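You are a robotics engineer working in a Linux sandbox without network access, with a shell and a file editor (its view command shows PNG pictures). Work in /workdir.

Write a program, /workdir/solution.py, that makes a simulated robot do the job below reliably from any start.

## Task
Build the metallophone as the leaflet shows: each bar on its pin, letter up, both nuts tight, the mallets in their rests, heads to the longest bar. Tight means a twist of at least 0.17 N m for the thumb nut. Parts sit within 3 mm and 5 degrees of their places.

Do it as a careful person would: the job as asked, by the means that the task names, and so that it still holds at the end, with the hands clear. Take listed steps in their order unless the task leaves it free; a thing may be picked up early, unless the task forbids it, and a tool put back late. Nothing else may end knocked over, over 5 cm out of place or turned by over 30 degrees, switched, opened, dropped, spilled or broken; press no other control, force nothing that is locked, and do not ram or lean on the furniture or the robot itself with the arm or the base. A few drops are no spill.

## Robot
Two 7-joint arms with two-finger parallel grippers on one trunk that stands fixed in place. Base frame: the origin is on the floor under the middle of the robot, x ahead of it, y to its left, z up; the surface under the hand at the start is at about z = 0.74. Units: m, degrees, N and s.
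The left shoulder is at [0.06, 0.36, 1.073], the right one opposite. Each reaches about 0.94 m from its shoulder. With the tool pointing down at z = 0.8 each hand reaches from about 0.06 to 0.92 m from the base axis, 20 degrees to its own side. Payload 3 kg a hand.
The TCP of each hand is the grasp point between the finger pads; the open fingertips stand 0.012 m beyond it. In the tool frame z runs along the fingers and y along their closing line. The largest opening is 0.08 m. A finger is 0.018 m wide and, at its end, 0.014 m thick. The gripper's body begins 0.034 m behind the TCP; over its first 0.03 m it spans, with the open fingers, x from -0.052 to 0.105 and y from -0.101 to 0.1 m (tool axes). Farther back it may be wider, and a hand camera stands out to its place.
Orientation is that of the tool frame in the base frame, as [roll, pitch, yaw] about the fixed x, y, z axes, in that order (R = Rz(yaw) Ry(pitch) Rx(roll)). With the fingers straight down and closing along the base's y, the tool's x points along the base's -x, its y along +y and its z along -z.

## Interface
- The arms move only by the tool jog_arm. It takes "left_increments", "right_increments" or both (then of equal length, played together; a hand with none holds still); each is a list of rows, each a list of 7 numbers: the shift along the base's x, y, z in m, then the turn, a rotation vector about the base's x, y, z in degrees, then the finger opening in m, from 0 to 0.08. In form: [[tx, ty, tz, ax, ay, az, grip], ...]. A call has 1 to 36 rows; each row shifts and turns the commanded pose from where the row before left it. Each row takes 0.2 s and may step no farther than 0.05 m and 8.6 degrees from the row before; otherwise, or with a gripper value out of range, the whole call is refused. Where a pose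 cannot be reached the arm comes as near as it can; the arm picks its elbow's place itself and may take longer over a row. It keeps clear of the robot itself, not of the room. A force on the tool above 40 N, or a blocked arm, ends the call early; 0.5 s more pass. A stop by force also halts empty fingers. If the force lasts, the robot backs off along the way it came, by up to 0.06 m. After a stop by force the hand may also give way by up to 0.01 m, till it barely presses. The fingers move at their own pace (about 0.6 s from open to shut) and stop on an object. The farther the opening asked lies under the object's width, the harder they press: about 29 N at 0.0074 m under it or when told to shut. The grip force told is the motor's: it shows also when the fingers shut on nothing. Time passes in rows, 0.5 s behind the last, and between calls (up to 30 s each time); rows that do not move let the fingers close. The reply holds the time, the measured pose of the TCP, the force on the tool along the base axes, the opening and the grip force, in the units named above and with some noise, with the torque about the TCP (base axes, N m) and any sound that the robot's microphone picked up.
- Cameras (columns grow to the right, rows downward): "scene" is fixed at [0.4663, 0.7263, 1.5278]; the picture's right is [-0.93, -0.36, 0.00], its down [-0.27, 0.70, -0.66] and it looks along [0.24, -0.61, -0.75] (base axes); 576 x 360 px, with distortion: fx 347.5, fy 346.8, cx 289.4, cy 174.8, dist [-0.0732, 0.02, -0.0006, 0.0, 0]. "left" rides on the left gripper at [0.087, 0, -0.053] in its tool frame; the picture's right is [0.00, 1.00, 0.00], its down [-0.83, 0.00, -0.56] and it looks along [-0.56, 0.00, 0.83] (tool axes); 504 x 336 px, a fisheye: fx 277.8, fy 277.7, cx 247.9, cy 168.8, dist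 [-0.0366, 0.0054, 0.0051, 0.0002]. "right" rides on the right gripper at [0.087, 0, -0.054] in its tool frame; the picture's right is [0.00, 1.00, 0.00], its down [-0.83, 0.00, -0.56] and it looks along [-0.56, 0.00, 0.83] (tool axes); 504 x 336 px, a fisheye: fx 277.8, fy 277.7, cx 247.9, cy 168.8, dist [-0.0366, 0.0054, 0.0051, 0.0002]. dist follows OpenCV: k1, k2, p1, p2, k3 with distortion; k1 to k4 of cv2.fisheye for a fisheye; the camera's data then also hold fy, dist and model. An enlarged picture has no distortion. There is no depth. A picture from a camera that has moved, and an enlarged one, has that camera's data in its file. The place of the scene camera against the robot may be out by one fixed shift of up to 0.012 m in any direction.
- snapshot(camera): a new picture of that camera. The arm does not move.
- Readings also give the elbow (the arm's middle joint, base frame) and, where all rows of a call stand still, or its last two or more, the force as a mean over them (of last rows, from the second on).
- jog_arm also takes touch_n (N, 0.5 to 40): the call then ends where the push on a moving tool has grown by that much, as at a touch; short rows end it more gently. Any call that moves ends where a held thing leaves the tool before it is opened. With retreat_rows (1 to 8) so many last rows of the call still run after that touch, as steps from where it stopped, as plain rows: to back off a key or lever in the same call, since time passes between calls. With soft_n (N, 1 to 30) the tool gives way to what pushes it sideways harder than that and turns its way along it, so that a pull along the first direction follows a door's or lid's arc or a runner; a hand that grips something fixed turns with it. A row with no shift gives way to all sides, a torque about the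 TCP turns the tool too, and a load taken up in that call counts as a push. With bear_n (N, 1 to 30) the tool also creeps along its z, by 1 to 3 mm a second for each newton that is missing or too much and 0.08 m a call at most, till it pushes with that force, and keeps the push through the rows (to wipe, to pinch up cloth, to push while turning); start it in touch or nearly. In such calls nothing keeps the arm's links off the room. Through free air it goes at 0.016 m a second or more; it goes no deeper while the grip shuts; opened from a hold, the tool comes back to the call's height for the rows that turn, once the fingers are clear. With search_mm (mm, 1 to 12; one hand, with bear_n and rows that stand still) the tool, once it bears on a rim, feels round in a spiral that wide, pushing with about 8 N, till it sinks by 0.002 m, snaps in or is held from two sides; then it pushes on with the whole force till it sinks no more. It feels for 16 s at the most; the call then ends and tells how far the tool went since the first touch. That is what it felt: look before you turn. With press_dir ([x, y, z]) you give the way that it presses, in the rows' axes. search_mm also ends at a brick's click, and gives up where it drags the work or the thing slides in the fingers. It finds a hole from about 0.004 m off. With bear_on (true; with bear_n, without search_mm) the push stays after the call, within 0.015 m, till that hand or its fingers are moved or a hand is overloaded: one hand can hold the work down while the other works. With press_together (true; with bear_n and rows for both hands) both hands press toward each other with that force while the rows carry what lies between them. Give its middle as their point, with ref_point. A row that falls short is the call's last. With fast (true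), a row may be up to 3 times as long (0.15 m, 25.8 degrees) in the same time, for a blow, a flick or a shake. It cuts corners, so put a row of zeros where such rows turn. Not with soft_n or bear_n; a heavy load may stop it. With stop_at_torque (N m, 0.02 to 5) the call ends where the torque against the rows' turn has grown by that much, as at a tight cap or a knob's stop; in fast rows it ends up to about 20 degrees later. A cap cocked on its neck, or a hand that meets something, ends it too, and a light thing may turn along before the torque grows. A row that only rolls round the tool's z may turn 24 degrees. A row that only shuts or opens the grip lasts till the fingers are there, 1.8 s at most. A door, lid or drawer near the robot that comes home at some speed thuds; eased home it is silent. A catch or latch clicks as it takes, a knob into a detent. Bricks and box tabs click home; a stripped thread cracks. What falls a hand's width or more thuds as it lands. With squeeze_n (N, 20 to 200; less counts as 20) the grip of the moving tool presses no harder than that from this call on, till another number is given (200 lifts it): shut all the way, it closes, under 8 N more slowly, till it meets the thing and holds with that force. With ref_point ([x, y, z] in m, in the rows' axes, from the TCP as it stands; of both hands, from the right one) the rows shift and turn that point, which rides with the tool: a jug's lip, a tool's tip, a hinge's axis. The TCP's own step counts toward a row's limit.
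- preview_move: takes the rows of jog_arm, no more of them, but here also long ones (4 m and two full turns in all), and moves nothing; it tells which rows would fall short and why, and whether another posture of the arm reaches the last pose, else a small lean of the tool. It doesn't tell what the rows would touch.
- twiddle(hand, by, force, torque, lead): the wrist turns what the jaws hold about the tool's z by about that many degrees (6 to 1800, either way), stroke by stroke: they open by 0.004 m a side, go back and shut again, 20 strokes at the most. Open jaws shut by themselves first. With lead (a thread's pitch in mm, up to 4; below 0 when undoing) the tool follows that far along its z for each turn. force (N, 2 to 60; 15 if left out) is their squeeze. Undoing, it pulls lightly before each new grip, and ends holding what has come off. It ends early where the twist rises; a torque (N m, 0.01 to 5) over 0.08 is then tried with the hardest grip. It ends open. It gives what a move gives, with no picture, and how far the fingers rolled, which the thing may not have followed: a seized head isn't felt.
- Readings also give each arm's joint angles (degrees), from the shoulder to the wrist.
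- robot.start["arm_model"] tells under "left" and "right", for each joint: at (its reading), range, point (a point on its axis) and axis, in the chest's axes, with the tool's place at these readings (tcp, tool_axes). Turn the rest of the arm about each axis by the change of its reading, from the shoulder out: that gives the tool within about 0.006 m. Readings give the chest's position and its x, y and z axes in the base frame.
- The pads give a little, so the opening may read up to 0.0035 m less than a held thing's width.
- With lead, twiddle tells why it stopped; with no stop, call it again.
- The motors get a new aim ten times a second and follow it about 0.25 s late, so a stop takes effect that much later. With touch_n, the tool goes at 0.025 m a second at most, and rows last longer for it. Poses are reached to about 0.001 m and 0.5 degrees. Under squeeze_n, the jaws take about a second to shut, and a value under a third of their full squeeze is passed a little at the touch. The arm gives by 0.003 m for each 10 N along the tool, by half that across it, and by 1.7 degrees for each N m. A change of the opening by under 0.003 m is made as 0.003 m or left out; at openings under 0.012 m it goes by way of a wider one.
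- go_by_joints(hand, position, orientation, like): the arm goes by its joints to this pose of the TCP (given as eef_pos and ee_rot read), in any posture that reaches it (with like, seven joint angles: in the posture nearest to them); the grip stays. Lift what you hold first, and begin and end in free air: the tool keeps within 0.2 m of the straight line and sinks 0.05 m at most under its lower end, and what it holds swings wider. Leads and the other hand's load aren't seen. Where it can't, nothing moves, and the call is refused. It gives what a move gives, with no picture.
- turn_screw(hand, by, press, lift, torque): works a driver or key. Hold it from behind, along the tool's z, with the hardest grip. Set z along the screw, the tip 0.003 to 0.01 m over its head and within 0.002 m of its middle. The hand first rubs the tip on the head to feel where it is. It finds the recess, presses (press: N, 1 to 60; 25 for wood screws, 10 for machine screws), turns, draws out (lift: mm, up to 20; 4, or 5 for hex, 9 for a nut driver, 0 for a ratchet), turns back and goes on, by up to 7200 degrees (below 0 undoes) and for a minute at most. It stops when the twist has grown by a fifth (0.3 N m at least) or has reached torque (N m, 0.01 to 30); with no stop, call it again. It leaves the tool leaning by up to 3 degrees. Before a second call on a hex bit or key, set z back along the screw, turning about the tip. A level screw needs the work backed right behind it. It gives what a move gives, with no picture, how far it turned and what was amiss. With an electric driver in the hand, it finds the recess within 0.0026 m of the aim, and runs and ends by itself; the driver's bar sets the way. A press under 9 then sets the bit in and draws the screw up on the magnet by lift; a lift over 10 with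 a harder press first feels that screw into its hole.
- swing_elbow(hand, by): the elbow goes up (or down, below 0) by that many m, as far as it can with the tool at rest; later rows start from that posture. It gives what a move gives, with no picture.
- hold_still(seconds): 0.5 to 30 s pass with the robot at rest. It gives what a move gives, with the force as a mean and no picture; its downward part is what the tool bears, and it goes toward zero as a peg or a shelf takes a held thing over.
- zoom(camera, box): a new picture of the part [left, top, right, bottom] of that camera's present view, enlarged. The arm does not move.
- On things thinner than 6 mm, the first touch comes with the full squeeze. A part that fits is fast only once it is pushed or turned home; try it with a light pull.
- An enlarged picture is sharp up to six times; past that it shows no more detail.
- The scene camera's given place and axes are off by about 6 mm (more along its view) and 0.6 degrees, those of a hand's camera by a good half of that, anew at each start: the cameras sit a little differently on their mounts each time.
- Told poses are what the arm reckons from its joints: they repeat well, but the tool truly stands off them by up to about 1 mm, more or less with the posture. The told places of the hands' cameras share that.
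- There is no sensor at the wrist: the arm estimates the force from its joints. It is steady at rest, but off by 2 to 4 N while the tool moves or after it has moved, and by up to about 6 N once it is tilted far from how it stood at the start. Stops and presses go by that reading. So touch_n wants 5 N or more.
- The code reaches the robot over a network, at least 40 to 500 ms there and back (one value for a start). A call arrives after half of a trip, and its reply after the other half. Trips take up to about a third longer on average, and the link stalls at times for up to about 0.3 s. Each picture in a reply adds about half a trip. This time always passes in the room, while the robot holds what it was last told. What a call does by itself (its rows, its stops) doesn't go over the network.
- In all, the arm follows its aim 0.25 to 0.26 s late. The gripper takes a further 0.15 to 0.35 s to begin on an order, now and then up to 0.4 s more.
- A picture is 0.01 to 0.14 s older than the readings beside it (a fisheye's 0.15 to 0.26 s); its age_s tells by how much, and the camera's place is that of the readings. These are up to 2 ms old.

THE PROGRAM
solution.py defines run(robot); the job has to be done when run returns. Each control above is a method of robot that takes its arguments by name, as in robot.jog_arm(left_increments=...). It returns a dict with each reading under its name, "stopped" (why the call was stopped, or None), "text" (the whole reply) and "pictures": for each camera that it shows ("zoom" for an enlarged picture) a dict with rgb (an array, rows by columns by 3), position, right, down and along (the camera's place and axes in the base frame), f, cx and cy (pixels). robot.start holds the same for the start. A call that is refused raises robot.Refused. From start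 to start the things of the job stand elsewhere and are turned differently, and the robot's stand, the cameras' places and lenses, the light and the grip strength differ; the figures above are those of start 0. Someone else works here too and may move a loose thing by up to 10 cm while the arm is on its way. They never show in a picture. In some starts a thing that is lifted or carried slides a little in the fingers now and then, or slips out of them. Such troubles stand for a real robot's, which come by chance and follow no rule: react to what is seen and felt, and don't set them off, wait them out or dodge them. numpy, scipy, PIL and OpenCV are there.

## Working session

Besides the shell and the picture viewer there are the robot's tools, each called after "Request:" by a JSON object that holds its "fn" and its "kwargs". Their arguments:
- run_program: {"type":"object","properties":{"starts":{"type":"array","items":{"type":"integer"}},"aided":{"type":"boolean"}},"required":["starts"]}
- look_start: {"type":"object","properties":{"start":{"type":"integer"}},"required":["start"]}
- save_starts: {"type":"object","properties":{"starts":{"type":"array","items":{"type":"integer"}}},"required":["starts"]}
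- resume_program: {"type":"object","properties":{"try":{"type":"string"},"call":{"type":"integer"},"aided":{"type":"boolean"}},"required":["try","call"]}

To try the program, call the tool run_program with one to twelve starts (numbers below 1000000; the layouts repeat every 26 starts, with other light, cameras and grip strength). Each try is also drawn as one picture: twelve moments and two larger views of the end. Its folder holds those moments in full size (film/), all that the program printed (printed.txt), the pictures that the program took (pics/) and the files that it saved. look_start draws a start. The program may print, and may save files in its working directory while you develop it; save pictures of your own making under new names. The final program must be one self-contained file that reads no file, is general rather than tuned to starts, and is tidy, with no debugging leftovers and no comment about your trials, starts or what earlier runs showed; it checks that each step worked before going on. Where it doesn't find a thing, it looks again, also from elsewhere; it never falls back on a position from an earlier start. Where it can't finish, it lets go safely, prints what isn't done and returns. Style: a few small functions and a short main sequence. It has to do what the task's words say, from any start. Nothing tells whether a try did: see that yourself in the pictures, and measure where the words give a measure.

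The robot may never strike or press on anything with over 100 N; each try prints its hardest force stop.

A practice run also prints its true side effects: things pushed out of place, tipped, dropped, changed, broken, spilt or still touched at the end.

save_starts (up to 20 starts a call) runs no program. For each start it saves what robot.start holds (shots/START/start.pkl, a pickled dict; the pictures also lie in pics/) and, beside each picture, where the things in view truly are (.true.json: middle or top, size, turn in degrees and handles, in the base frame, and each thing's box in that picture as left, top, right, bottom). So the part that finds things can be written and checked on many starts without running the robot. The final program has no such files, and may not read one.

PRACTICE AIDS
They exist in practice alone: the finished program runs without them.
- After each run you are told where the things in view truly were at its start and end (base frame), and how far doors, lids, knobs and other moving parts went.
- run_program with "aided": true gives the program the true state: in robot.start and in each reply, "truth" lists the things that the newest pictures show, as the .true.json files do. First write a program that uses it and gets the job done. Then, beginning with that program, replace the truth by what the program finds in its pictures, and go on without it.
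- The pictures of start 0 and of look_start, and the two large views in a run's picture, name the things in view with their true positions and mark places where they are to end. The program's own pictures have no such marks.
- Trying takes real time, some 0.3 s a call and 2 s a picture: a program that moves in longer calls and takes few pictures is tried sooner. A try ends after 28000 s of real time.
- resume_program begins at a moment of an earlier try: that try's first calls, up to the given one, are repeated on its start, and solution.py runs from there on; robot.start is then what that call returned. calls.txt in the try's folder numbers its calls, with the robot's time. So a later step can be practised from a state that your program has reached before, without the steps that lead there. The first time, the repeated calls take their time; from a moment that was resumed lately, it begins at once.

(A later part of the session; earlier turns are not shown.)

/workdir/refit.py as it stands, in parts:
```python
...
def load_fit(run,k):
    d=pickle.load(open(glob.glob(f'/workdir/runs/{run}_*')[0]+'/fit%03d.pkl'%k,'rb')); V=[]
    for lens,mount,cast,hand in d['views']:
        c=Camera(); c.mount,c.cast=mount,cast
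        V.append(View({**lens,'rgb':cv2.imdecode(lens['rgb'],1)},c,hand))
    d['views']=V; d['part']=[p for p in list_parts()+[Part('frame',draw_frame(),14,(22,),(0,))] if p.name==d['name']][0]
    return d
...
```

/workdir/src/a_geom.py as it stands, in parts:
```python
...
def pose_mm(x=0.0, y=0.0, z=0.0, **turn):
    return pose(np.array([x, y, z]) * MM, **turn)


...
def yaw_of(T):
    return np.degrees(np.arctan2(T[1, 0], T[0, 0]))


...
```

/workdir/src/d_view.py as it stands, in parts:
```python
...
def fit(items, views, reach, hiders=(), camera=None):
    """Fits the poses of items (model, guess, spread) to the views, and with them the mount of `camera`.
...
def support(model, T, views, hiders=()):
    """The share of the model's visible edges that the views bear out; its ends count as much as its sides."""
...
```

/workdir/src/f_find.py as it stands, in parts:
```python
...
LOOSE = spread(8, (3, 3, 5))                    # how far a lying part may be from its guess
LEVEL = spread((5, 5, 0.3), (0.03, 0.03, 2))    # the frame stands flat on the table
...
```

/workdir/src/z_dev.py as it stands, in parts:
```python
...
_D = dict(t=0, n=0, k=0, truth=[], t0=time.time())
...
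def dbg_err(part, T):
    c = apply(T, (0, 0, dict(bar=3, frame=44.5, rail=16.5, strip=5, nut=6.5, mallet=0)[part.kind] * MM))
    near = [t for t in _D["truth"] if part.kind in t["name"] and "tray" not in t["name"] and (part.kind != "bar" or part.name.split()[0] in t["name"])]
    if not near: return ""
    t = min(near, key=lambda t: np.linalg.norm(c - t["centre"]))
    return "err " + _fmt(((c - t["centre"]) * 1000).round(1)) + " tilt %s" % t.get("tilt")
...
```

View /workdir/tmp/m.png

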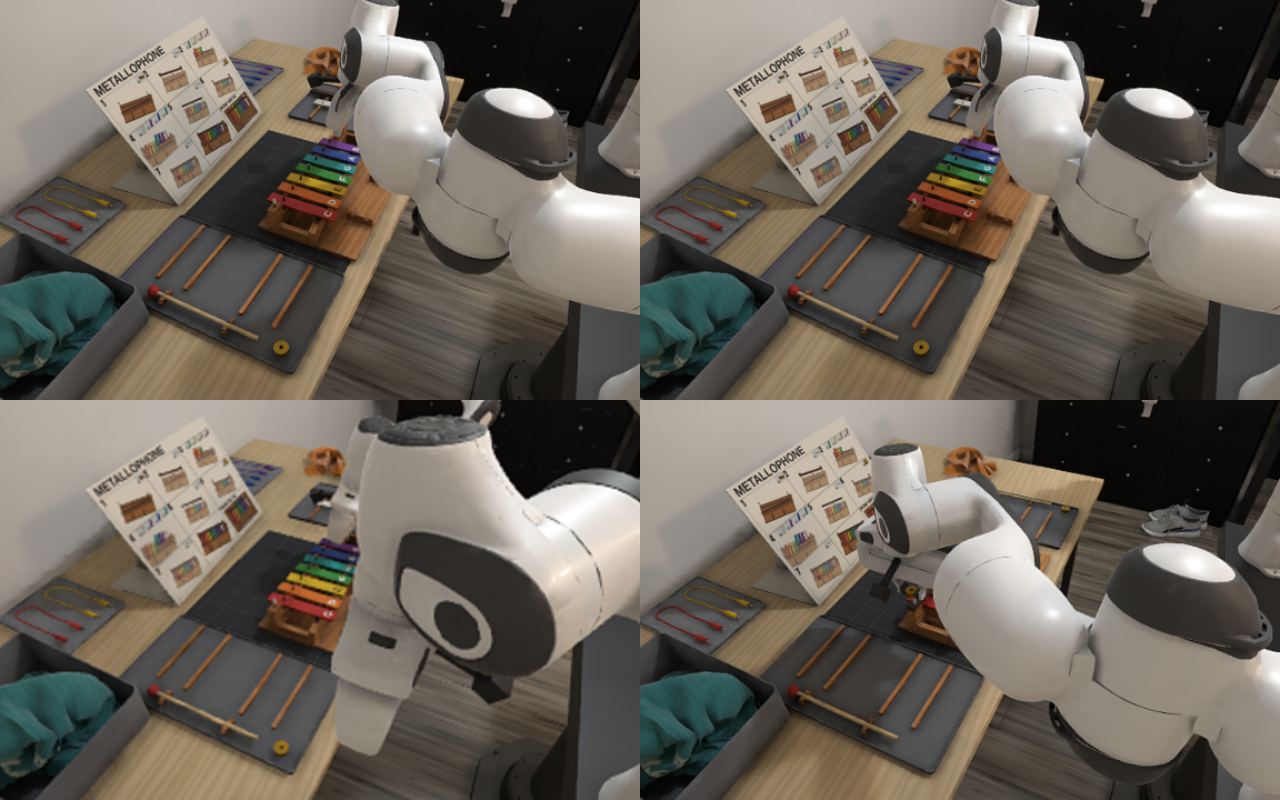

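```bash
cd /workdir && head -3 runs/019_start19/calls.txt; sed -n '415,421p;445,449p' runs/019_start19/calls.txt | paste -sd'|'; wc -l runs/019_start19/calls.txt runs/020_start19/calls.txt;  sed -n '415,451p' runs/020_start19/calls.txt | paste -sd'|'; tail -1 runs/019_start19/log.txt; head -8 runs/019_start19/log.txt | cut -c1-150
```

```text
1 3.0 s jog_arm
2 3.8 s jog_arm
3 6.2 s jog_arm
415 647.3 s jog_arm|416 647.4 s snapshot|417 647.5 s zoom|418 654.9 s jog_arm|419 662.1 s jog_arm|420 663.3 s jog_arm|421 663.4 s snapshot|445 689.4 s jog_arm|446 689.5 s snapshot|447 689.6 s zoom|448 693.1 s jog_arm|449 693.2 s snapshot
  593 runs/019_start19/calls.txt
  518 runs/020_start19/calls.txt
 1111 total
415 647.3 s jog_arm|416 647.4 s snapshot|417 647.5 s zoom|418 654.9 s jog_arm|419 662.1 s jog_arm|420 663.3 s jog_arm|421 663.4 s snapshot|422 663.5 s zoom|423 665.0 s jog_arm|424 666.0 s jog_arm|425 667.4 s jog_arm|426 667.5 s snapshot|427 667.7 s zoom|428 669.2 s jog_arm|429 671.6 s jog_arm|430 672.8 s jog_arm|431 674.2 s jog_arm|432 675.4 s jog_arm|433 678.0 s jog_arm|434 679.2 s jog_arm|435 679.3 s snapshot|436 679.4 s zoom|437 681.0 s jog_arm|438 681.1 s snapshot|439 681.2 s zoom|440 683.9 s jog_arm|441 684.0 s snapshot|442 684.1 s zoom|443 685.5 s jog_arm|444 687.3 s jog_arm|445 688.8 s jog_arm|446 688.9 s snapshot|447 689.0 s zoom|448 692.2 s jog_arm|449 692.3 s snapshot|450 692.5 s zoom|451 698.3 s jog_arm
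593 t864 END real 291
417 t0 ===== white bar
417 t0 CHECKPOINT 417
417 t0 choose white bar 15 right [0.0 0.0 12.2|0.0 -12.0 0.0] [722.5 -56.9 787.5|-0.0 -0.0 -0.1]
422 t663   fit#109 white bar 0.81 [845.2 -235.4 754.1|-1.1 -0.1 0.0] d (1 -1.1 1.1 0.3 -0.8 0.3) err (0.2 0.7 0.1) tilt 0
427 t667   fit#110 white bar 0.81 [845.4 -235.3 754.4|-0.5 -0.4 0.1] d (0.2 0.1 0.3 0.6 -0.3 0.1) err (0.3 0.7 0.4) tilt 0
430 t673 gripped 0.0239 [-2.8 -0.1 -12.0|-0.6 11.6 -0.1] (0.3 0.1 0 0.1 0 0.1) (0.3 0.8 2)
436 t680   fit#111 white bar 0.9 [722.3 -56.4 820.8|-0.1 -0.3 -0.6] d (-0.3 0.8 -0.6 -0.1 -0.4 -0.3) err (0.3 0.7 -0.2) tilt 0
436 t680 held [-3.2 0.8 -12.5|-0.1 11.6 -0.3]
```

```bash
cd /workdir && cat > t_fit.py <<'EOF'
from refit import *
import collections
rng=np.random.default_rng(0); R=collections.defaultdict(list)
kinds=sys.argv[2].split(',')
for f in sorted(glob.glob(f'runs/{sys.argv[1]}*/fit*.pkl')):
    run,k=f.split('/')[1][:3],int(f[-7:-4]); d=load_fit(run,k); p=d['part']
    if p.kind not in kinds: continue
    dev._D['truth']=d['truth']; side='R' if d['views'][-1].camera.mount[0,3]<0 else 'L'
    G=d['guess']@pose_mm(*rng.normal(size=2)*1.0,yaw=rng.normal()*.3); res=[]
    for reach in (2,4,9):
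        T=fit([(p.model,G,LEVEL if p.kind=='frame' else LOOSE)],d['views'],reach,d['hiders'])[0]
        e=dev.dbg_err(p,T)
        if not e: break
        res.append((support(p.model,T,d['views'],d['hiders']),*[float(x) for x in e.split('(')[1].split(')')[0].split()],yaw_of(T)))
    else:
        for n,r in zip(('2','4','9','best'),res+[max(res)]): R[p.kind,side,n].append(r)
for k,v in sorted(R.items()):
    v=np.array(v); print(k,len(v),'sup min %.2f'%v[:,0].min(),'mean',v[:,1:4].mean(0).round(1),'sd',v[:,1:4].std(0).round(2),'max',abs(v[:,1:4]-v[:,1:4].mean(0)).max(0).round(1),'yaw',np.median(v[:,4]).round(2),np.percentile(abs(v[:,4]-np.median(v[:,4])),80).round(2))
EOF
python3 t_fit.py "0[12][089]" frame
```

```text
('frame', 'L', '2') 25 sup min 0.50 mean [ 0.2 -0.2  0.1] sd [0.71 0.88 0.31] max [2.4 2.6 0.7] yaw -90.03 0.15
('frame', 'L', '4') 25 sup min 0.39 mean [ 0.2 -0.4  0.1] sd [0.72 0.55 0.3 ] max [2.7 1.6 0.7] yaw -90.03 0.19
('frame', 'L', '9') 25 sup min 0.42 mean [ 0.1 -0.2  0.1] sd [0.47 1.25 0.31] max [1.2 5.6 0.7] yaw -90.03 0.15
('frame', 'L', 'best') 25 sup min 0.51 mean [ 0.2 -0.4  0.1] sd [0.53 0.46 0.3 ] max [1.1 1.6 0.7] yaw -90.03 0.19
('frame', 'R', '2') 20 sup min 0.41 mean [1.  0.9 0.2] sd [0.71 0.51 0.19] max [1.5 1.8 0.4] yaw -90.58 0.17
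('frame', 'R', '4') 20 sup min 0.56 mean [1.1 1.  0.3] sd [0.61 0.32 0.19] max [1.1 0.6 0.4] yaw -90.61 0.18
('frame', 'R', '9') 20 sup min 0.56 mean [1.1 1.  0.3] sd [0.62 0.32 0.19] max [1.2 0.6 0.4] yaw -90.61 0.18
('frame', 'R', 'best') 20 sup min 0.57 mean [1.1 1.  0.3] sd [0.66 0.31 0.19] max [1.2 0.6 0.4] yaw -90.6 0.18
```

```bash
cd /workdir && ls && wc -l src/*.py && cat mk.sh res.sh exp.sh ed.py
```

```text
cal0.py
cal1.py
cal2.py
col0.py
dev.py
dims.py
dims2.py
ed.py
exp.sh
lib0.py
mk.sh
mont.py
pics
probe.py
refit.py
res.sh
runs
shots
show.py
solution.py
src
start0
t1.py
t_choose.py
t_find.py
t_fit.py
t_plan.py
t_rec.py
t_search.py
t_sup.py
tmp
truth.py
vis0.py
   79 src/a_geom.py
   98 src/b_model.py
  124 src/c_parts.py
  211 src/d_view.py
  121 src/e_arm.py
  171 src/f_find.py
  298 src/g_job.py
   65 src/z_dev.py
 1167 total
cd /workdir; cat src/[a-z]_*.py > solution.py; python3 -m pyflakes solution.py 2>/dev/null; python3 -c "import ast;ast.parse(open('solution.py').read())"
# usage: sh res.sh run ck  -> solution.py that resumes from that checkpoint
cd /workdir; sh mk.sh; echo "RESUME='$(ls -d /workdir/runs/$1_*)/ck$2.pkl'" >> solution.py; [ -n "$3" ] && cat $3 >> solution.py; true
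# usage: sh exp.sh file.py  -> solution.py = src + file (whose run overrides)
cd /workdir; cat src/[a-z]_*.py $1 > solution.py
def sub(f,a,b):
    f='/workdir/src/'+f; s=open(f).read(); assert s.count(a)==1,(f,a,s.count(a)); open(f,'w').write(s.replace(a,b))
```

```bash
cd /workdir && cat src/a_geom.py src/b_model.py src/c_parts.py
```

```text
"""Builds the metallophone as its leaflet shows, with the two hand cameras as the only sensors of place.

Every part is an edge model that is fitted to pictures. A part's own axes are: x along it (toward
a bar's hole or a mallet's head), z up, origin in the middle of its underside. Poses are 4 x 4
matrices in the base frame, in metres; the drawings of the parts are in millimetres.
"""
from itertools import product

import cv2
import numpy as np
from scipy.spatial.transform import Rotation

MM = 1e-3
TABLE = 0.74
UP = np.array([0.0, 0.0, 1.0])


# ---------------------------------------------------------------- poses

def pose(at=(0, 0, 0), yaw=0.0, pitch=0.0, roll=0.0):
    T = np.eye(4)
    T[:3, :3] = Rotation.from_euler("xyz", [roll, pitch, yaw], degrees=True).as_matrix()
    T[:3, 3] = at
    return T


def pose_mm(x=0.0, y=0.0, z=0.0, **turn):
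    return pose(np.array([x, y, z]) * MM, **turn)


def twist(step):
    """The pose of a shift and a rotation vector (m, rad)."""
    T = pose(step[:3])
    T[:3, :3] = Rotation.from_rotvec(step[3:]).as_matrix()
    return T


def gap(A, B):
    """The shift and rotation vector that lead from A to B, in A's axes."""
    D = inv(A) @ B
    return np.r_[D[:3, 3], Rotation.from_matrix(D[:3, :3]).as_rotvec()]


def inv(T):
    return np.linalg.inv(T)


def apply(T, points):
    return np.asarray(points) @ T[:3, :3].T + T[:3, 3]


def raised(T, dz):
    return pose((0, 0, dz)) @ T


def yaw_of(T):
    return np.degrees(np.arctan2(T[1, 0], T[0, 0]))


def tilt_of(T):
    return np.degrees(np.arccos(np.clip(T[2, 2], -1, 1)))


def settled(T):
    """The pose made level, unless it truly leans."""
    return pose(T[:3, 3], yaw_of(T)) if tilt_of(T) < 4 else T


def wrap(angle):
    return (angle + 180) % 360 - 180


def unit(v):
    return v / (np.linalg.norm(v, axis=-1, keepdims=True) + 1e-12)


def spread(mm, degrees):
    """Standard deviations of a pose: three shifts, three turns."""
    return np.r_[np.broadcast_to(mm, 3) * MM, np.radians(np.broadcast_to(degrees, 3))]


# ---------------------------------------------------------------- drawings of the parts

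class Model:
    """A part as points along its edges, boxes that make up its bulk, and patches of its paint.

    An edge row holds: place, tangent, radius (of a round body's outline), the normals of the face
    that the edge bounds and of the face beyond it. `paint` tells the colour inside each edge.
    """

    def __init__(self):
        self.rows, self.paint, self.boxes, self.patches = np.zeros((0, 13)), np.zeros(0, object), [], []

    def add(self, paint, place, tangent, radius=0.0, face=(0, 0, 0), beyond=(0, 0, 0)):
        place = np.atleast_2d(place) * MM
        columns = [np.broadcast_to(v, (len(place), n)) for v, n in
                   ((unit(np.asarray(tangent, float)), 3), (radius * MM, 1), (face, 3), (beyond, 3))]
        self.rows = np.vstack([self.rows, np.hstack([place] + columns)])
        self.paint = np.r_[self.paint, [paint] * len(place)]

    def line(self, paint, a, b, step, **more):
        a, b = np.asarray(a, float), np.asarray(b, float)
        n = max(4, round(np.linalg.norm(b - a) / step))
        self.add(paint, a + np.outer((np.arange(n) + 0.5) / n, b - a), b - a, **more)

    def solid(self, middle, size, yaw=0.0):
        self.boxes.append((pose_mm(*middle, yaw=yaw), np.array(size) * MM / 2))

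    def box(self, paint, middle, size, yaw=0.0, step=4.0, flat=False):
        """A box; with `flat`, only the rim of its top."""
        self.solid(middle, size, yaw)
        axes = pose(yaw=yaw)[:3, :3].T
        sides = [(s * axes[i], size[i] / 2, i) for i in range(3) for s in (1, -1)]
        for face, depth, i in sides[4:5] if flat else sides:
            for beyond, width, j in sides:
                if i != j:
                    centre = middle + face * depth + beyond * width
                    half = np.cross(face, beyond) * size[3 - i - j] / 2
                    self.line(paint, centre - half, centre + half, step, face=face, beyond=-face if flat else beyond)

    def circle(self, paint, middle, radius, count=16, rim=None):
        """A level circle: a hole, or the "top" or "foot" rim of a cylinder."""
        turn = (np.arange(count) + 0.5) * 2 * np.pi / count
        out = np.c_[np.cos(turn), np.sin(turn), 0 * turn]
        face, beyond = {None: (UP, -UP), "top": (UP, out), "foot": (out, -UP)}[rim]
        self.add(paint, middle + radius * out, np.cross(UP, out), face=face, beyond=beyond)

    def rod(self, paint, a, b, radius, step):
        self.line(paint, a, b, step, radius=radius)
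        self.line(paint, b, a, step, radius=radius)

    def post(self, paint, x, y, foot, shoulder, tip, radius):
        """An upright cylinder with a tapered tip."""
        self.rod(paint, (x, y, foot), (x, y, shoulder), radius, 2.0)
        self.circle(paint, (x, y, foot), radius, 12, "foot")
        self.solid((x, y, (foot + tip) / 2), (1.4 * radius, 1.4 * radius, tip - foot))

    def ball(self, paint, middle, radius, count=32):
        turn = np.arange(count) * 2 * np.pi / count
        self.add(paint, np.tile(middle, (count, 1)), np.c_[np.cos(turn), np.sin(turn), 0 * turn], radius)
        self.solid(middle, [1.4 * radius] * 3)

    def patch(self, paint, middle, size, weight=1.0, yaw=0.0, margin=4.0):
        """A level patch to search for: for each of its four sides, spots just inside and just outside."""
        inner, outer = np.maximum(np.array(size) / 2 - margin, 1.5), np.array(size) / 2 + margin
        long, short = np.linspace(-1, 1, 3 + int(size[0] ** 0.5 / 2)) * inner[0], np.array([-1, 0, 1]) * inner[1]
        sides = ([[[(x, s * edge[1], 0) for x in long] for edge in (inner, outer)] for s in (-1, 1)]
                 + [[[(s * edge[0], y, 0) for y in short] for edge in (inner, outer)] for s in (-1, 1)])
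        T = pose_mm(*middle, yaw=yaw)
        self.patches.append((paint, T[2, 3], weight, [apply(T, np.array(side) * MM) for side in sides]))

    def solids(self, T):
        return [(T @ box, half) for box, half in self.boxes]

    def edges(self, T, eye, hiders=()):
        """The edge points that show from `eye`: place, outward direction, paint, and whether on the outline."""
        R = T[:3, :3].T
        place, tangent = apply(T, self.rows[:, :3]), self.rows[:, 3:6] @ R
        sight = unit(place - eye)
        out = unit(np.cross(sight, tangent))
        place = place + out * self.rows[:, 6:7]
        shows = np.sum(self.rows[:, 7:10] @ R * sight, 1) <= 0
        outline = np.sum(self.rows[:, 10:13] @ R * sight, 1) >= 0
        shows[shows] = ~hidden(place[shows], eye, self.solids(T), -0.3 * MM)
        shows[shows] = ~hidden(place[shows], eye, hiders, 0.0)
        return place[shows], out[shows], self.paint[shows], outline[shows]


def hidden(points, eye, boxes, margin):
    """Whether the line from `eye` to each point runs through one of the boxes."""
    hit = np.zeros(len(points), bool)
    for T, half in boxes:
        start, ray = (eye - T[:3, 3]) @ T[:3, :3], (points - eye) @ T[:3, :3] + 1e-12
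        a, b = (-half - margin - start) / ray, (half + margin - start) / ray
        enter, leave = np.minimum(a, b).max(1), np.maximum(a, b).min(1)
        hit |= (enter < leave) & (enter < 1) & (leave > 0)
    return hit


BARS = dict(red=150.0, orange=141.4, yellow=134.2, green=130.0, teal=122.6, blue=116.0, purple=109.0, white=106.0)
HOLE = 0.276                    # a bar's hole lies this share of its length from its middle
PITCH, STUD_X, STUD_Y = 38.0, 170.0, 72.0
WALL_Y, WALL_SLOPE = 1.3, 0.091  # the frame's slanting front wall
WALL_YAW = np.degrees(np.arctan(WALL_SLOPE))


def draw_frame():
    """x runs from the longest bar's end to the shortest's, y toward the studs."""
    m = Model()
    m.box("wood", (0, 0, 5), (370, 220, 10), step=8)
    m.box("wood", (0, STUD_Y, 22), (370, 22, 24), step=8)
    m.box("wood", (0, WALL_Y, 27.5), (370, 14, 35), WALL_YAW, step=12, flat=True)
    m.box("felt", (0, WALL_Y, 46.5), (321.3, 10, 3), WALL_YAW, flat=True)
    for x in np.arange(-4, 5) * PITCH:
        m.post("black", x, WALL_Y + WALL_SLOPE * x, 48, 56, 60, 3.9)
    for end in (-1, 1):
        m.solid((end * 179, 35 + end * 8, 25), (12, 70 - end * 16, 30))
        m.solid((end * STUD_X, STUD_Y, 61.5), (4.2, 4.2, 55))
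        m.rod("steel", (end * STUD_X, STUD_Y, 50), (end * STUD_X, STUD_Y, 87), 3.0, 2.0)
    for x in (-85, 50):
        m.box("wood", (x, -80, 17), (10, 60, 14))
        for y, width in ((-104.7, 10.5), (-80, 21), (-55.3, 10.5)):
            m.solid((x, y, 28), (10, width, 8))
    m.patch("wood", (0, 0, 15), (370, 220), 0.5, margin=14)
    m.patch("felt", (0, WALL_Y, 48), (321, 10), 0.5, WALL_YAW)
    return m


def draw_rail():
    m = Model()
    m.box("wood", (0, 0, 5.4), (312, 18, 10.8))
    m.box("felt", (0, 0, 12.4), (312, 12, 3.2), flat=True)
    for end in (-1, 1):
        m.box("wood", (end * STUD_X, 0, 16.5), (28, 18, 33))
        m.circle("black", (end * STUD_X, 0, 33), 3.75)
        m.patch("wood", (end * STUD_X, 0, 28), (28, 18), 0.2)
    for x in (np.arange(8) - 3.5) * PITCH:
        m.post("black", x, 0, 14, 26, 29.5, 2.0)
    m.patch("felt", (0, 0, 14), (312, 12), 0.6)
    return m


def draw_strip():
    m = Model()
    m.box("walnut", (0, 0, 5), (368, 18, 10))
    for end in (-1, 1):
        m.circle("black", (end * STUD_X, 0, 10), 3.75)
    m.patch("walnut", (0, 0, 10), (368, 18))
    return m


def draw_bar(colour):
    m, length = Model(), BARS[colour]
    m.box(colour, (0, 0, 3), (length, 25, 6), step=3)
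    m.circle("hole", (HOLE * length, 0, 6), 3.13)
    m.patch(colour, (0, 0, 6), (length, 25), margin=3.5)
    return m


def draw_nut():
    m = Model()
    m.circle("brass", (0, 0, 13), 12.3, 36, "top")
    m.circle("brass", (0, 0, 0), 12.3, 36, "foot")
    m.circle("hole", (0, 0, 13), 3.2)
    m.solid((0, 0, 6.5), (17, 17, 13))
    m.patch("brass", (0, 0, 10), (20, 20), margin=5)
    return m


def draw_mallet():
    """The origin lies on the shaft's axis."""
    m = Model()
    m.rod("birch", (-115, 0, 0), (92, 0, 0), 4.0, 4.0)
    m.line("birch", (-115, 2, 3.7), (-115, -2, 3.7), 1.0)
    m.solid((-11.5, 0, 0), (207, 5.6, 5.6))
    m.ball("red", (104, 0, 0), 11.0)
    m.patch("red", (104, 0, 0), (19, 19), 0.6, margin=5)
    m.patch("birch", (-11, 0, 0), (208, 8), 0.4)
    return m


def draw_stud():
    m = Model()
    m.rod("steel", (0, 0, 1), (0, 0, 9.5), 3.05, 1.0)
    m.circle("steel", (0, 0, 12), 2.0, 16, "top")
    return m


class Part:
    """A part: how it is held, where it belongs on the frame, and where it was last seen.

    Lengths are in mm. The fingertips go down to one of the heights `tips` at one of the places `holds`
    along it, the best first. It is lined up `hover` over its seat. `rest` is a place on the frame that
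    both hands reach, `sights` are places along it that want a close look, `turns` leave it looking the same.
    """

    def __init__(self, name, model, width, tips, holds, seat=None, rest=None, hover=0, sights=(), turns=(0,)):
        self.name, self.model, self.width, self.tips, self.holds = name, model, width * MM, tips, holds
        self.seat, self.rest, self.hover, self.sights, self.turns = seat, rest, hover * MM, sights, turns
        self.kind, self.pose, self.seated = name.split()[-1], None, False
        self.sure = 0.4 if self.kind in ("frame", "strip") else 0.5     # the least support of a true fit; their edges are faint


def list_parts():
    """In the leaflet's order."""
    on_rests, ends = pose_mm(0, -80, 32), (-STUD_X, STUD_X)
    parts = [Part("pin rail", draw_rail(), 18, (-6, 0.5), (19, -19, 57, -57, 95, -95), pose_mm(0, STUD_Y, 34), on_rests, 61,
                  turns=(0, 180))]
    for i, (colour, length) in enumerate(BARS.items()):
        seat = pose_mm((i - 3.5) * PITCH, STUD_Y - HOLE * length, 48, yaw=90)
        parts.append(Part(colour + " bar", draw_bar(colour), 25, (-1, 0.4, 2.5), (0, -12, 12, -25, 25), seat,
                          pose_mm(125, -78, 10, yaw=90), 20))
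    parts.append(Part("keeper strip", draw_strip(), 18, (-6, 0.5, 4), (0, -30, 30, -60, 60), pose_mm(0, STUD_Y, 67), on_rests, 28,
                      ends, (0, 180)))
    for x in ends:
        parts.append(Part("thumb nut", draw_nut(), 24.5, (1.5, 8.5), (0,), pose_mm(x, STUD_Y, 77), pose_mm(120, -65, 10), 22,
                          turns=range(0, 360, 30)))
    for y in (-65, -95):
        seat = pose_mm(0, y, 28, yaw=180)
        parts.append(Part("mallet", draw_mallet(), 8, (-10, -3.5), (-10, -25, 10, 30, 55), seat, seat, 14, (104,)))
    return parts
```

```bash
cd /workdir && cat src/d_view.py src/e_arm.py
```

```text
# ---------------------------------------------------------------- pictures

# log(R/G), log(B/G) and log brightness
PAINTS = dict(red=(1.02, -0.12, 4.15), orange=(0.6, -0.74, 4.45), yellow=(0.19, -1.12, 4.55), green=(-0.59, -0.65, 4.3),
              teal=(-0.83, -0.05, 4.45), blue=(-0.3, 0.52, 4.3), purple=(0.47, 0.65, 4.5), white=(0.05, -0.08, 5.0),
              wood=(0.4, -0.53, 4.4), felt=(0.82, -0.04, 4.0), walnut=(0.19, -0.12, 3.8), birch=(0.13, -0.26, 4.8),
              brass=(0.27, -1.08, 4.25), black=(0.05, 0.0, 3.2), grey=(0.0, 0.01, 4.1),
              sheen=(0.03, -0.75, 5.25), glare=(0.0, -0.04, 5.7))


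class Camera:
    """What is learnt about a camera: how it sits on its mount against the place that is told, and its colour cast."""

    def __init__(self):
        self.mount, self.cast = np.eye(4), np.zeros(3)

    def balance(self, views):
        """Shifts the cast till the table, the frame and the trays in the views have their known colours."""
        tints = np.vstack([view.tints[:220:4, 100:400:4].reshape(-1, 3) for view in views])
        for _ in range(12):
            weights = {paint: likeness(tints - self.cast, paint) ** 3 for paint in ("birch", "wood", "grey")}
            self.cast = np.mean([w @ (tints - PAINTS[paint]) / w.sum() for paint, w in weights.items()], 0)


def likeness(tints, paint):
    """How much each tint looks like the paint (0 to 1); hue counts most, as gloss pales a colour."""
    u, v, _ = PAINTS[paint]
    du, dv, light = np.moveaxis(tints - PAINTS[paint], -1, 0)
    depth = np.hypot(u, v)
    paler = (du * u + dv * v) / depth / max(0.085, 0.35 * depth)
    hue = (du * v - dv * u) / depth / max(0.085, 0.17 * depth)
    return (1 / (1 + paler ** 2 + hue ** 2 + (light / 0.6) ** 2)).astype(np.float32)


def told_pose(picture):
    T = pose(picture["position"])
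    T[:3, :3] = Rotation.from_matrix(np.array([picture["right"], picture["down"], picture["along"]]).T).as_matrix()
    return T


def project(lens, T, points):
    q = (points - T[:3, 3]) @ T[:3, :3]
    if lens.get("model") == "fisheye":
        side = np.hypot(q[..., 0], q[..., 1]) + 1e-12
        angle = np.arctan2(side, q[..., 2])
        scale = angle * np.polyval([*lens["dist"][::-1], 1], angle ** 2) / side
    else:
        scale = 1 / np.maximum(q[..., 2], 1e-6)
    return q[..., :2] * scale[..., None] * (lens["f"], lens.get("fy", lens["f"])) + (lens["cx"], lens["cy"])


class View:
    """One picture, with the boxes of the hand that stand in it."""

    def __init__(self, picture, camera, hand=()):
        self.lens, self.camera, self.hand, self.told = picture, camera, list(hand), told_pose(picture)
        self.rgb = cv2.GaussianBlur(picture["rgb"].astype(np.float32), (0, 0), 0.7)
        r, g, b = np.moveaxis(np.log(cv2.GaussianBlur(self.rgb, (0, 0), 0.8) + 4), 2, 0)
        self.tints, self.likenesses = np.dstack([r - g, b - g, (r + g + b) / 3]), {}

    @property
    def pose(self):
        return self.told @ self.camera.mount

    @property
    def eye(self):
        return self.pose[:3, 3]

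    def pixels(self, points):
        return project(self.lens, self.pose, points)

    def shows(self, points, border=3):
        uv = self.pixels(points)
        return np.all((uv > border) & (uv < np.array(self.rgb.shape[1::-1]) - 1 - border), -1)

    def read(self, image, points):
        """The image's values at a two-dimensional array of points."""
        uv = self.pixels(points).astype(np.float32)
        return cv2.remap(image, uv[..., 0], uv[..., 1], cv2.INTER_LINEAR, borderMode=cv2.BORDER_REPLICATE)

    def likeness(self, paint):
        if paint not in self.likenesses:
            looks = (paint, "sheen", "glare") if paint == "brass" else (paint,)
            self.likenesses[paint] = np.max([likeness(self.tints - self.camera.cast, look) for look in looks], 0)
        return self.likenesses[paint]


def find_edges(view, model, T, reach, hiders=()):
    """Looks across each of the model's edges for the nearest strong step in colour; from afar, for its paint's end.

    Gives the edge points, their outward directions, how far out the step lies, how clear it is
    (0 to 1) and the size of a pixel there.
    """
    place, out, paint, outline = model.edges(T, view.eye, view.hand + list(hiders))
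    by_paint = reach > 2 * MM
    keep = view.shows(place, 6) & (outline & np.isin(paint, list(PAINTS)) if by_paint else True)
    place, out, paint = place[keep], out[keep], paint[keep]
    if not len(place):
        return place, out, np.zeros(0), np.zeros(0), np.zeros(0)
    pixel = 1e-5 / np.linalg.norm(view.pixels(place + 1e-5 * out) - view.pixels(place), axis=1)
    span = np.maximum(reach, 1.5 * pixel)
    count = int(np.clip(np.median(span / pixel) * 2, 4, 24))
    ticks = np.arange(-count - 1, count + 2) / count
    across = place[:, None] + (ticks * span[:, None])[..., None] * out[:, None]
    lever = (np.maximum(pixel * (1 + by_paint), span / count)[:, None] * out)[:, None]
    along = (np.cross(out, unit(place - view.eye)) * 1.5 * pixel[:, None])[:, None]

    def fall(image, rows=slice(None)):
        return sum(view.read(image, (across + k * along - lever)[rows])
                   - view.read(image, (across + k * along + lever)[rows]) for k in range(-2, 3)) / 5

    if by_paint:
        strength = np.zeros(across.shape[:2])
        for name in set(paint):
            strength[paint == name] = 70 * np.maximum(fall(view.likeness(name), paint == name), 0)
    else:
        strength = np.linalg.norm(fall(view.rgb), axis=2)
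    before, here, after = strength[:, :-2], strength[:, 1:-1], strength[:, 2:]
    merit = np.where((here >= before) & (here >= after), here / (here + 25) * np.exp(-ticks[1:-1] ** 2), 0)
    best = np.arange(len(place)), merit.argmax(1)
    bend = np.minimum(before[best] - 2 * here[best] + after[best], -1e-6)
    offset = (ticks[1:-1][best[1]] + np.clip((before[best] - after[best]) / bend / 2, -1, 1) / count) * span
    grain = 10 if by_paint else 3.5 + view.read(view.rgb, place[None])[0].mean(1) / 20
    clear = np.where(merit[best] > 0, here[best] ** 2 / (here[best] ** 2 + grain ** 2), 0)
    return place, out, offset, clear, pixel


def leverage(T, place, out):
    """How far each edge point moves outward for a small shift or turn of T in its own axes."""
    return np.hstack([out @ T[:3, :3], np.cross(place - T[:3, 3], out) @ T[:3, :3]])


def fit(items, views, reach, hiders=(), camera=None):
    """Fits the poses of items (model, guess, spread) to the views, and with them the mount of `camera`.

    The guesses may be out by `reach` (mm).
    """
    guesses = [guess for _, guess, _ in items] + ([camera.mount] if camera else [])
    firmness = np.concatenate([s for _, _, s in items] + ([spread(5, 0.5)] if camera else [])) ** -2
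    poses = guesses
    for reach in [reach * MM] + [r * MM for r in (14, 9, 6, 4, 3, 2, 1.4, 0.9, 0.6) if r <= reach]:
        rows, offsets, weights, scatter = [], [], [], []
        for view in views:
            for i, (model, _, _) in enumerate(items):
                place, out, offset, clear, pixel = find_edges(view, model, poses[i], reach, hiders)
                row = np.zeros((len(place), len(firmness)))
                row[:, 6 * i:6 * i + 6] = leverage(poses[i], place, out)
                if camera:
                    row[:, -6:] = -leverage(view.pose, place, out)
                rows.append(row)
                offsets.append(offset)
                weights.append(clear / (0.2 * MM + reach / 3 + pixel) ** 2)
                scatter.append(np.maximum(reach / 4, pixel / 2))
        rows, offsets, weights, scatter = map(np.concatenate, (rows, offsets, weights, scatter))
        back = np.concatenate([gap(T, guess) for T, guess in zip(poses, guesses)])
        step = np.zeros(len(firmness))
        for slack in (4, 2, 1, 1, 1):
            weighted = rows.T * weights / (1 + ((offsets - rows @ step) / scatter / slack) ** 2) ** 2
            step = np.linalg.solve(weighted @ rows + np.diag(firmness), weighted @ offsets + firmness * back)
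        poses = [T @ twist(s) for T, s in zip(poses, step.reshape(-1, 6))]
        if camera:
            camera.mount = poses[-1]
    return poses[:len(items)]


def support(model, T, views, hiders=()):
    """The share of the model's visible edges that the views bear out; its ends count as much as its sides."""
    found = [find_edges(view, model, T, 1.5 * MM, hiders)[1:] for view in views]
    out, offset, clear, pixel = map(np.concatenate, zip(*found))
    if len(pixel) < 15:
        return 0.0
    weight = 1 / (0.2 * MM + pixel) / np.mean(1 / (0.2 * MM + pixel))
    borne = weight * (np.abs(offset) < 0.25 * MM + 0.6 * pixel) * np.clip(3 * clear - 0.5, 0, 1)
    ends = np.abs(out @ T[:3, 0]) > np.abs(out @ T[:3, 1])
    return (borne.mean() + min((borne[k].sum() + 3 * borne.mean()) / (weight[k].sum() + 3) for k in (ends, ~ends))) / 2


def plan(views, paint, cells):
    """How much each of a grid of points looks like the paint, mostly as seen from above it."""
    total, weight = 0.0, 1e-4
    for view in views:
        clear = view.shows(cells) & ~hidden(cells.reshape(-1, 3), view.eye, view.hand, 0.0).reshape(cells.shape[:2])
        steep = clear * unit(view.eye - cells)[..., 2] ** 8
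        total, weight = total + steep * view.read(view.likeness(paint), cells), weight + steep
    return (total / weight).astype(np.float32)


def search(model, views, low, high, z, yaws, count, cell=2.5 * MM):
    """The level poses at height z, between the corners low and high, where the model's paint shows best."""
    pad = int(np.linalg.norm(model.rows[:, :2], axis=1).max() / cell) + 12
    nx, ny = ((np.array(high) - low) / cell).astype(int)
    grid = np.dstack([*np.mgrid[-pad:nx + pad, -pad:ny + pad] * cell, np.zeros((nx + 2 * pad, ny + 2 * pad))])
    scores = np.ones((len(yaws), nx, ny), np.float32)
    for paint, level, weight, sides in model.patches:
        layer = plan(views, paint, grid + (*low, z + level))
        for score, yaw in zip(scores, yaws):
            contrast = []
            for side in sides:
                steps = np.round(apply(pose(yaw=yaw), side)[..., :2] / cell).astype(int) + pad
                inside, outside = (sum(layer[i:i + nx, j:j + ny] for i, j in spots) / len(spots) for spots in steps)
                contrast.append(inside - outside)
            blend = 0.35 * np.min(contrast[:2], 0) + 0.5 * np.min(contrast, 0) + 0.15 * np.mean(contrast, 0)
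            score *= (np.maximum(blend, 0) + 0.02) ** weight
    best, turn, found = scores.max(0), scores.argmax(0), []
    for _ in range(count):
        i, j = np.unravel_index(best.argmax(), best.shape)
        found.append((best[i, j], pose((low[0] + i * cell, low[1] + j * cell, z), yaws[turn[i, j]])))
        best[max(i - 12, 0):i + 13, max(j - 12, 0):j + 13] = -1
    return found


# ---------------------------------------------------------------- the arms

FLIP = pose(roll=180)   # from the tool's axes to the hand's: x toward the camera, z away from the fingertips
WIDE = 0.08
TRAVEL = TABLE + 0.13   # the height of the TCP on its way


def hand_boxes(T, opening):
    """Fingers, body and camera of a hand at T."""
    m = Model()
    for side in (-1, 1):
        m.solid((0, side * (opening / MM / 2 + 7), -2), (18, 14, 20))
        m.solid((0, side * (opening / MM / 2 + 14), 21), (22, 26, 26))
    m.solid((0, 0, 66), (66, 204, 64))
    m.solid((-35, 0, 72), (34, 40, 56))
    m.solid((85, 0, 66), (56, 60, 64))
    return m.solids(T)


class Arm:
    def __init__(self, robot, side):
        self.robot, self.side, self.sign = robot, side, 1 if side == "left" else -1
        self.shoulder = np.array([0.06, 0.36 * self.sign, robot.start["chest position"][2]])
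        self.home = pose((0.45, 0.5 * self.sign, 1.02), 180)
        self.note(robot.start)
        self.aim, self.opening, self.camera = self.at, WIDE, Camera()
        self.lens = robot.start["pictures"][side]
        self.lens_place = inv(self.at) @ told_pose(self.lens)

    def note(self, reply):
        roll, pitch, yaw = reply[self.side + "_ee_rot"]
        self.at = pose(reply[self.side + "_eef_pos"], yaw, pitch, roll) @ FLIP
        self.width, self.force = reply[self.side + "_width"], np.array(reply[self.side + "_contact_force"])
        return reply

    def heading(self, T):
        """The hand's yaw, counted so that the wrist's joint never passes its stop; and how far that joint is turned."""
        out = T[:3, 3] - self.shoulder
        middle = np.degrees(np.arctan2(out[1], out[0])) + 180 - 45 * self.sign
        turn = wrap(np.degrees(np.arctan2(-T[0, 1], T[1, 1])) - middle)
        return middle + turn, abs(turn)

    def reaches(self, T):
        flange = T[:3, 3] + 0.207 * T[:3, 2] - self.shoulder
        up = flange @ T[:3, 2]
        out = np.linalg.norm(flange - up * T[:3, 2]) - 0.088
        return 0.25 < np.hypot(out, up) < 0.708 and self.heading(T)[1] < 156

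    def jog(self, poses, **options):
        """Runs through the poses, a row for each; tells whether nothing stopped the hand.

        The robot takes steps only, so `aim` keeps count of them and is drawn toward the readings.
        """
        for first in range(0, len(poses), 36):
            rows = []
            for T in poses[first:first + 36]:
                shift = np.round(T[:3, 3] - self.aim[:3, 3], 4)
                turn = Rotation.from_matrix(T[:3, :3] @ self.aim[:3, :3].T).as_rotvec(degrees=True)
                rows.append([*map(float, shift), *map(float, turn), float(self.opening)])
                self.aim = pose(self.aim[:3, 3] + shift - T[:3, 3]) @ T
            if self.note(self.robot.jog_arm(**{self.side + "_increments": rows}, **options))["stopped"]:
                self.aim = self.at
                return False
            self.aim = self.aim @ twist(gap(self.aim, self.at) / 4)
        return True

    def move(self, goal, step=0.035, **options):
        """Straight to the goal, easing in and out, in steps of at most `step`."""
        ends = (self.aim, goal)
        yaws = [self.heading(T)[0] for T in ends]
        leans = [gap(pose(T[:3, 3], yaw), T)[3:] for T, yaw in zip(ends, yaws)]
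        way, turn = goal[:3, 3] - self.aim[:3, 3], yaws[1] - yaws[0]
        angle = abs(turn) + np.degrees(np.linalg.norm(leans[1] - leans[0]))
        count = int(1.3 * max(np.linalg.norm(way) / step, angle / 8)) + 1
        even = np.arange(1, count + 1) / count
        poses = [pose(self.aim[:3, 3] + s * way, yaws[0] + s * turn) @ twist(np.r_[0, 0, 0, leans[0] + s * (leans[1] - leans[0])])
                 for s in even - 0.3 * np.sin(2 * np.pi * even) / (2 * np.pi)]
        return self.jog(poses + [goal], **options)

    def feel(self, goal, step=0.003):
        """Slowly to the goal; stops at a touch."""
        return self.move(goal, step, touch_n=8)

    def stir(self, goal, radius):
        """Down to the goal along a tight spiral, which shakes a hole off any ledge that it meets."""
        count = int(8 * (self.aim[2, 3] - goal[2, 3]) / 0.0015) + 8
        steps = np.arange(1, count + 1)
        radii = radius * np.minimum(np.minimum(steps, count - steps) / 6, 1)
        shifts = np.c_[radii * np.cos(steps * np.pi / 4), radii * np.sin(steps * np.pi / 4),
                       (self.aim[2, 3] - goal[2, 3]) * (1 - steps / count)]
        return self.jog([pose(shift) @ goal for shift in shifts], touch_n=16)

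    def travel(self, goal, height=TRAVEL):
        """Up, across and down to the goal."""
        if np.linalg.norm(gap(self.aim, goal) / spread(25, 8)) > 1:
            for T in (self.aim, goal):
                if T[2, 3] < height - 0.005 and not self.move(raised(T, height - T[2, 3])):
                    return False
        return self.move(goal)

    def park(self):
        if np.linalg.norm((self.aim - self.home)[:3, 3]) > 0.02:
            self.travel(self.home)

    def grip(self, opening):
        self.opening = float(np.clip(opening, 0, WIDE))
        self.jog([self.aim])

    def look(self, point=None, size=0.0, wide=True):
        """A whole picture, and an enlarged one that is about `size` across at the point."""
        hand = hand_boxes(self.at, self.width)[:5]
        pictures = [self.robot.snapshot(camera=self.side)["pictures"][self.side]] if wide else []
        if point is not None:
            T = self.at @ self.lens_place
            half = np.clip(self.lens["f"] * size / 2 / np.linalg.norm(point - T[:3, 3]), 42, 150)
            middle = np.clip(project(self.lens, T, point), half, np.array(self.lens["rgb"].shape[1::-1]) - half)
            box = [int(v) for v in (*(middle - half), *(middle + half))]
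            pictures.append(self.robot.zoom(camera=self.side, box=box)["pictures"]["zoom"])
        return [View(picture, self.camera, hand) for picture in pictures]
```

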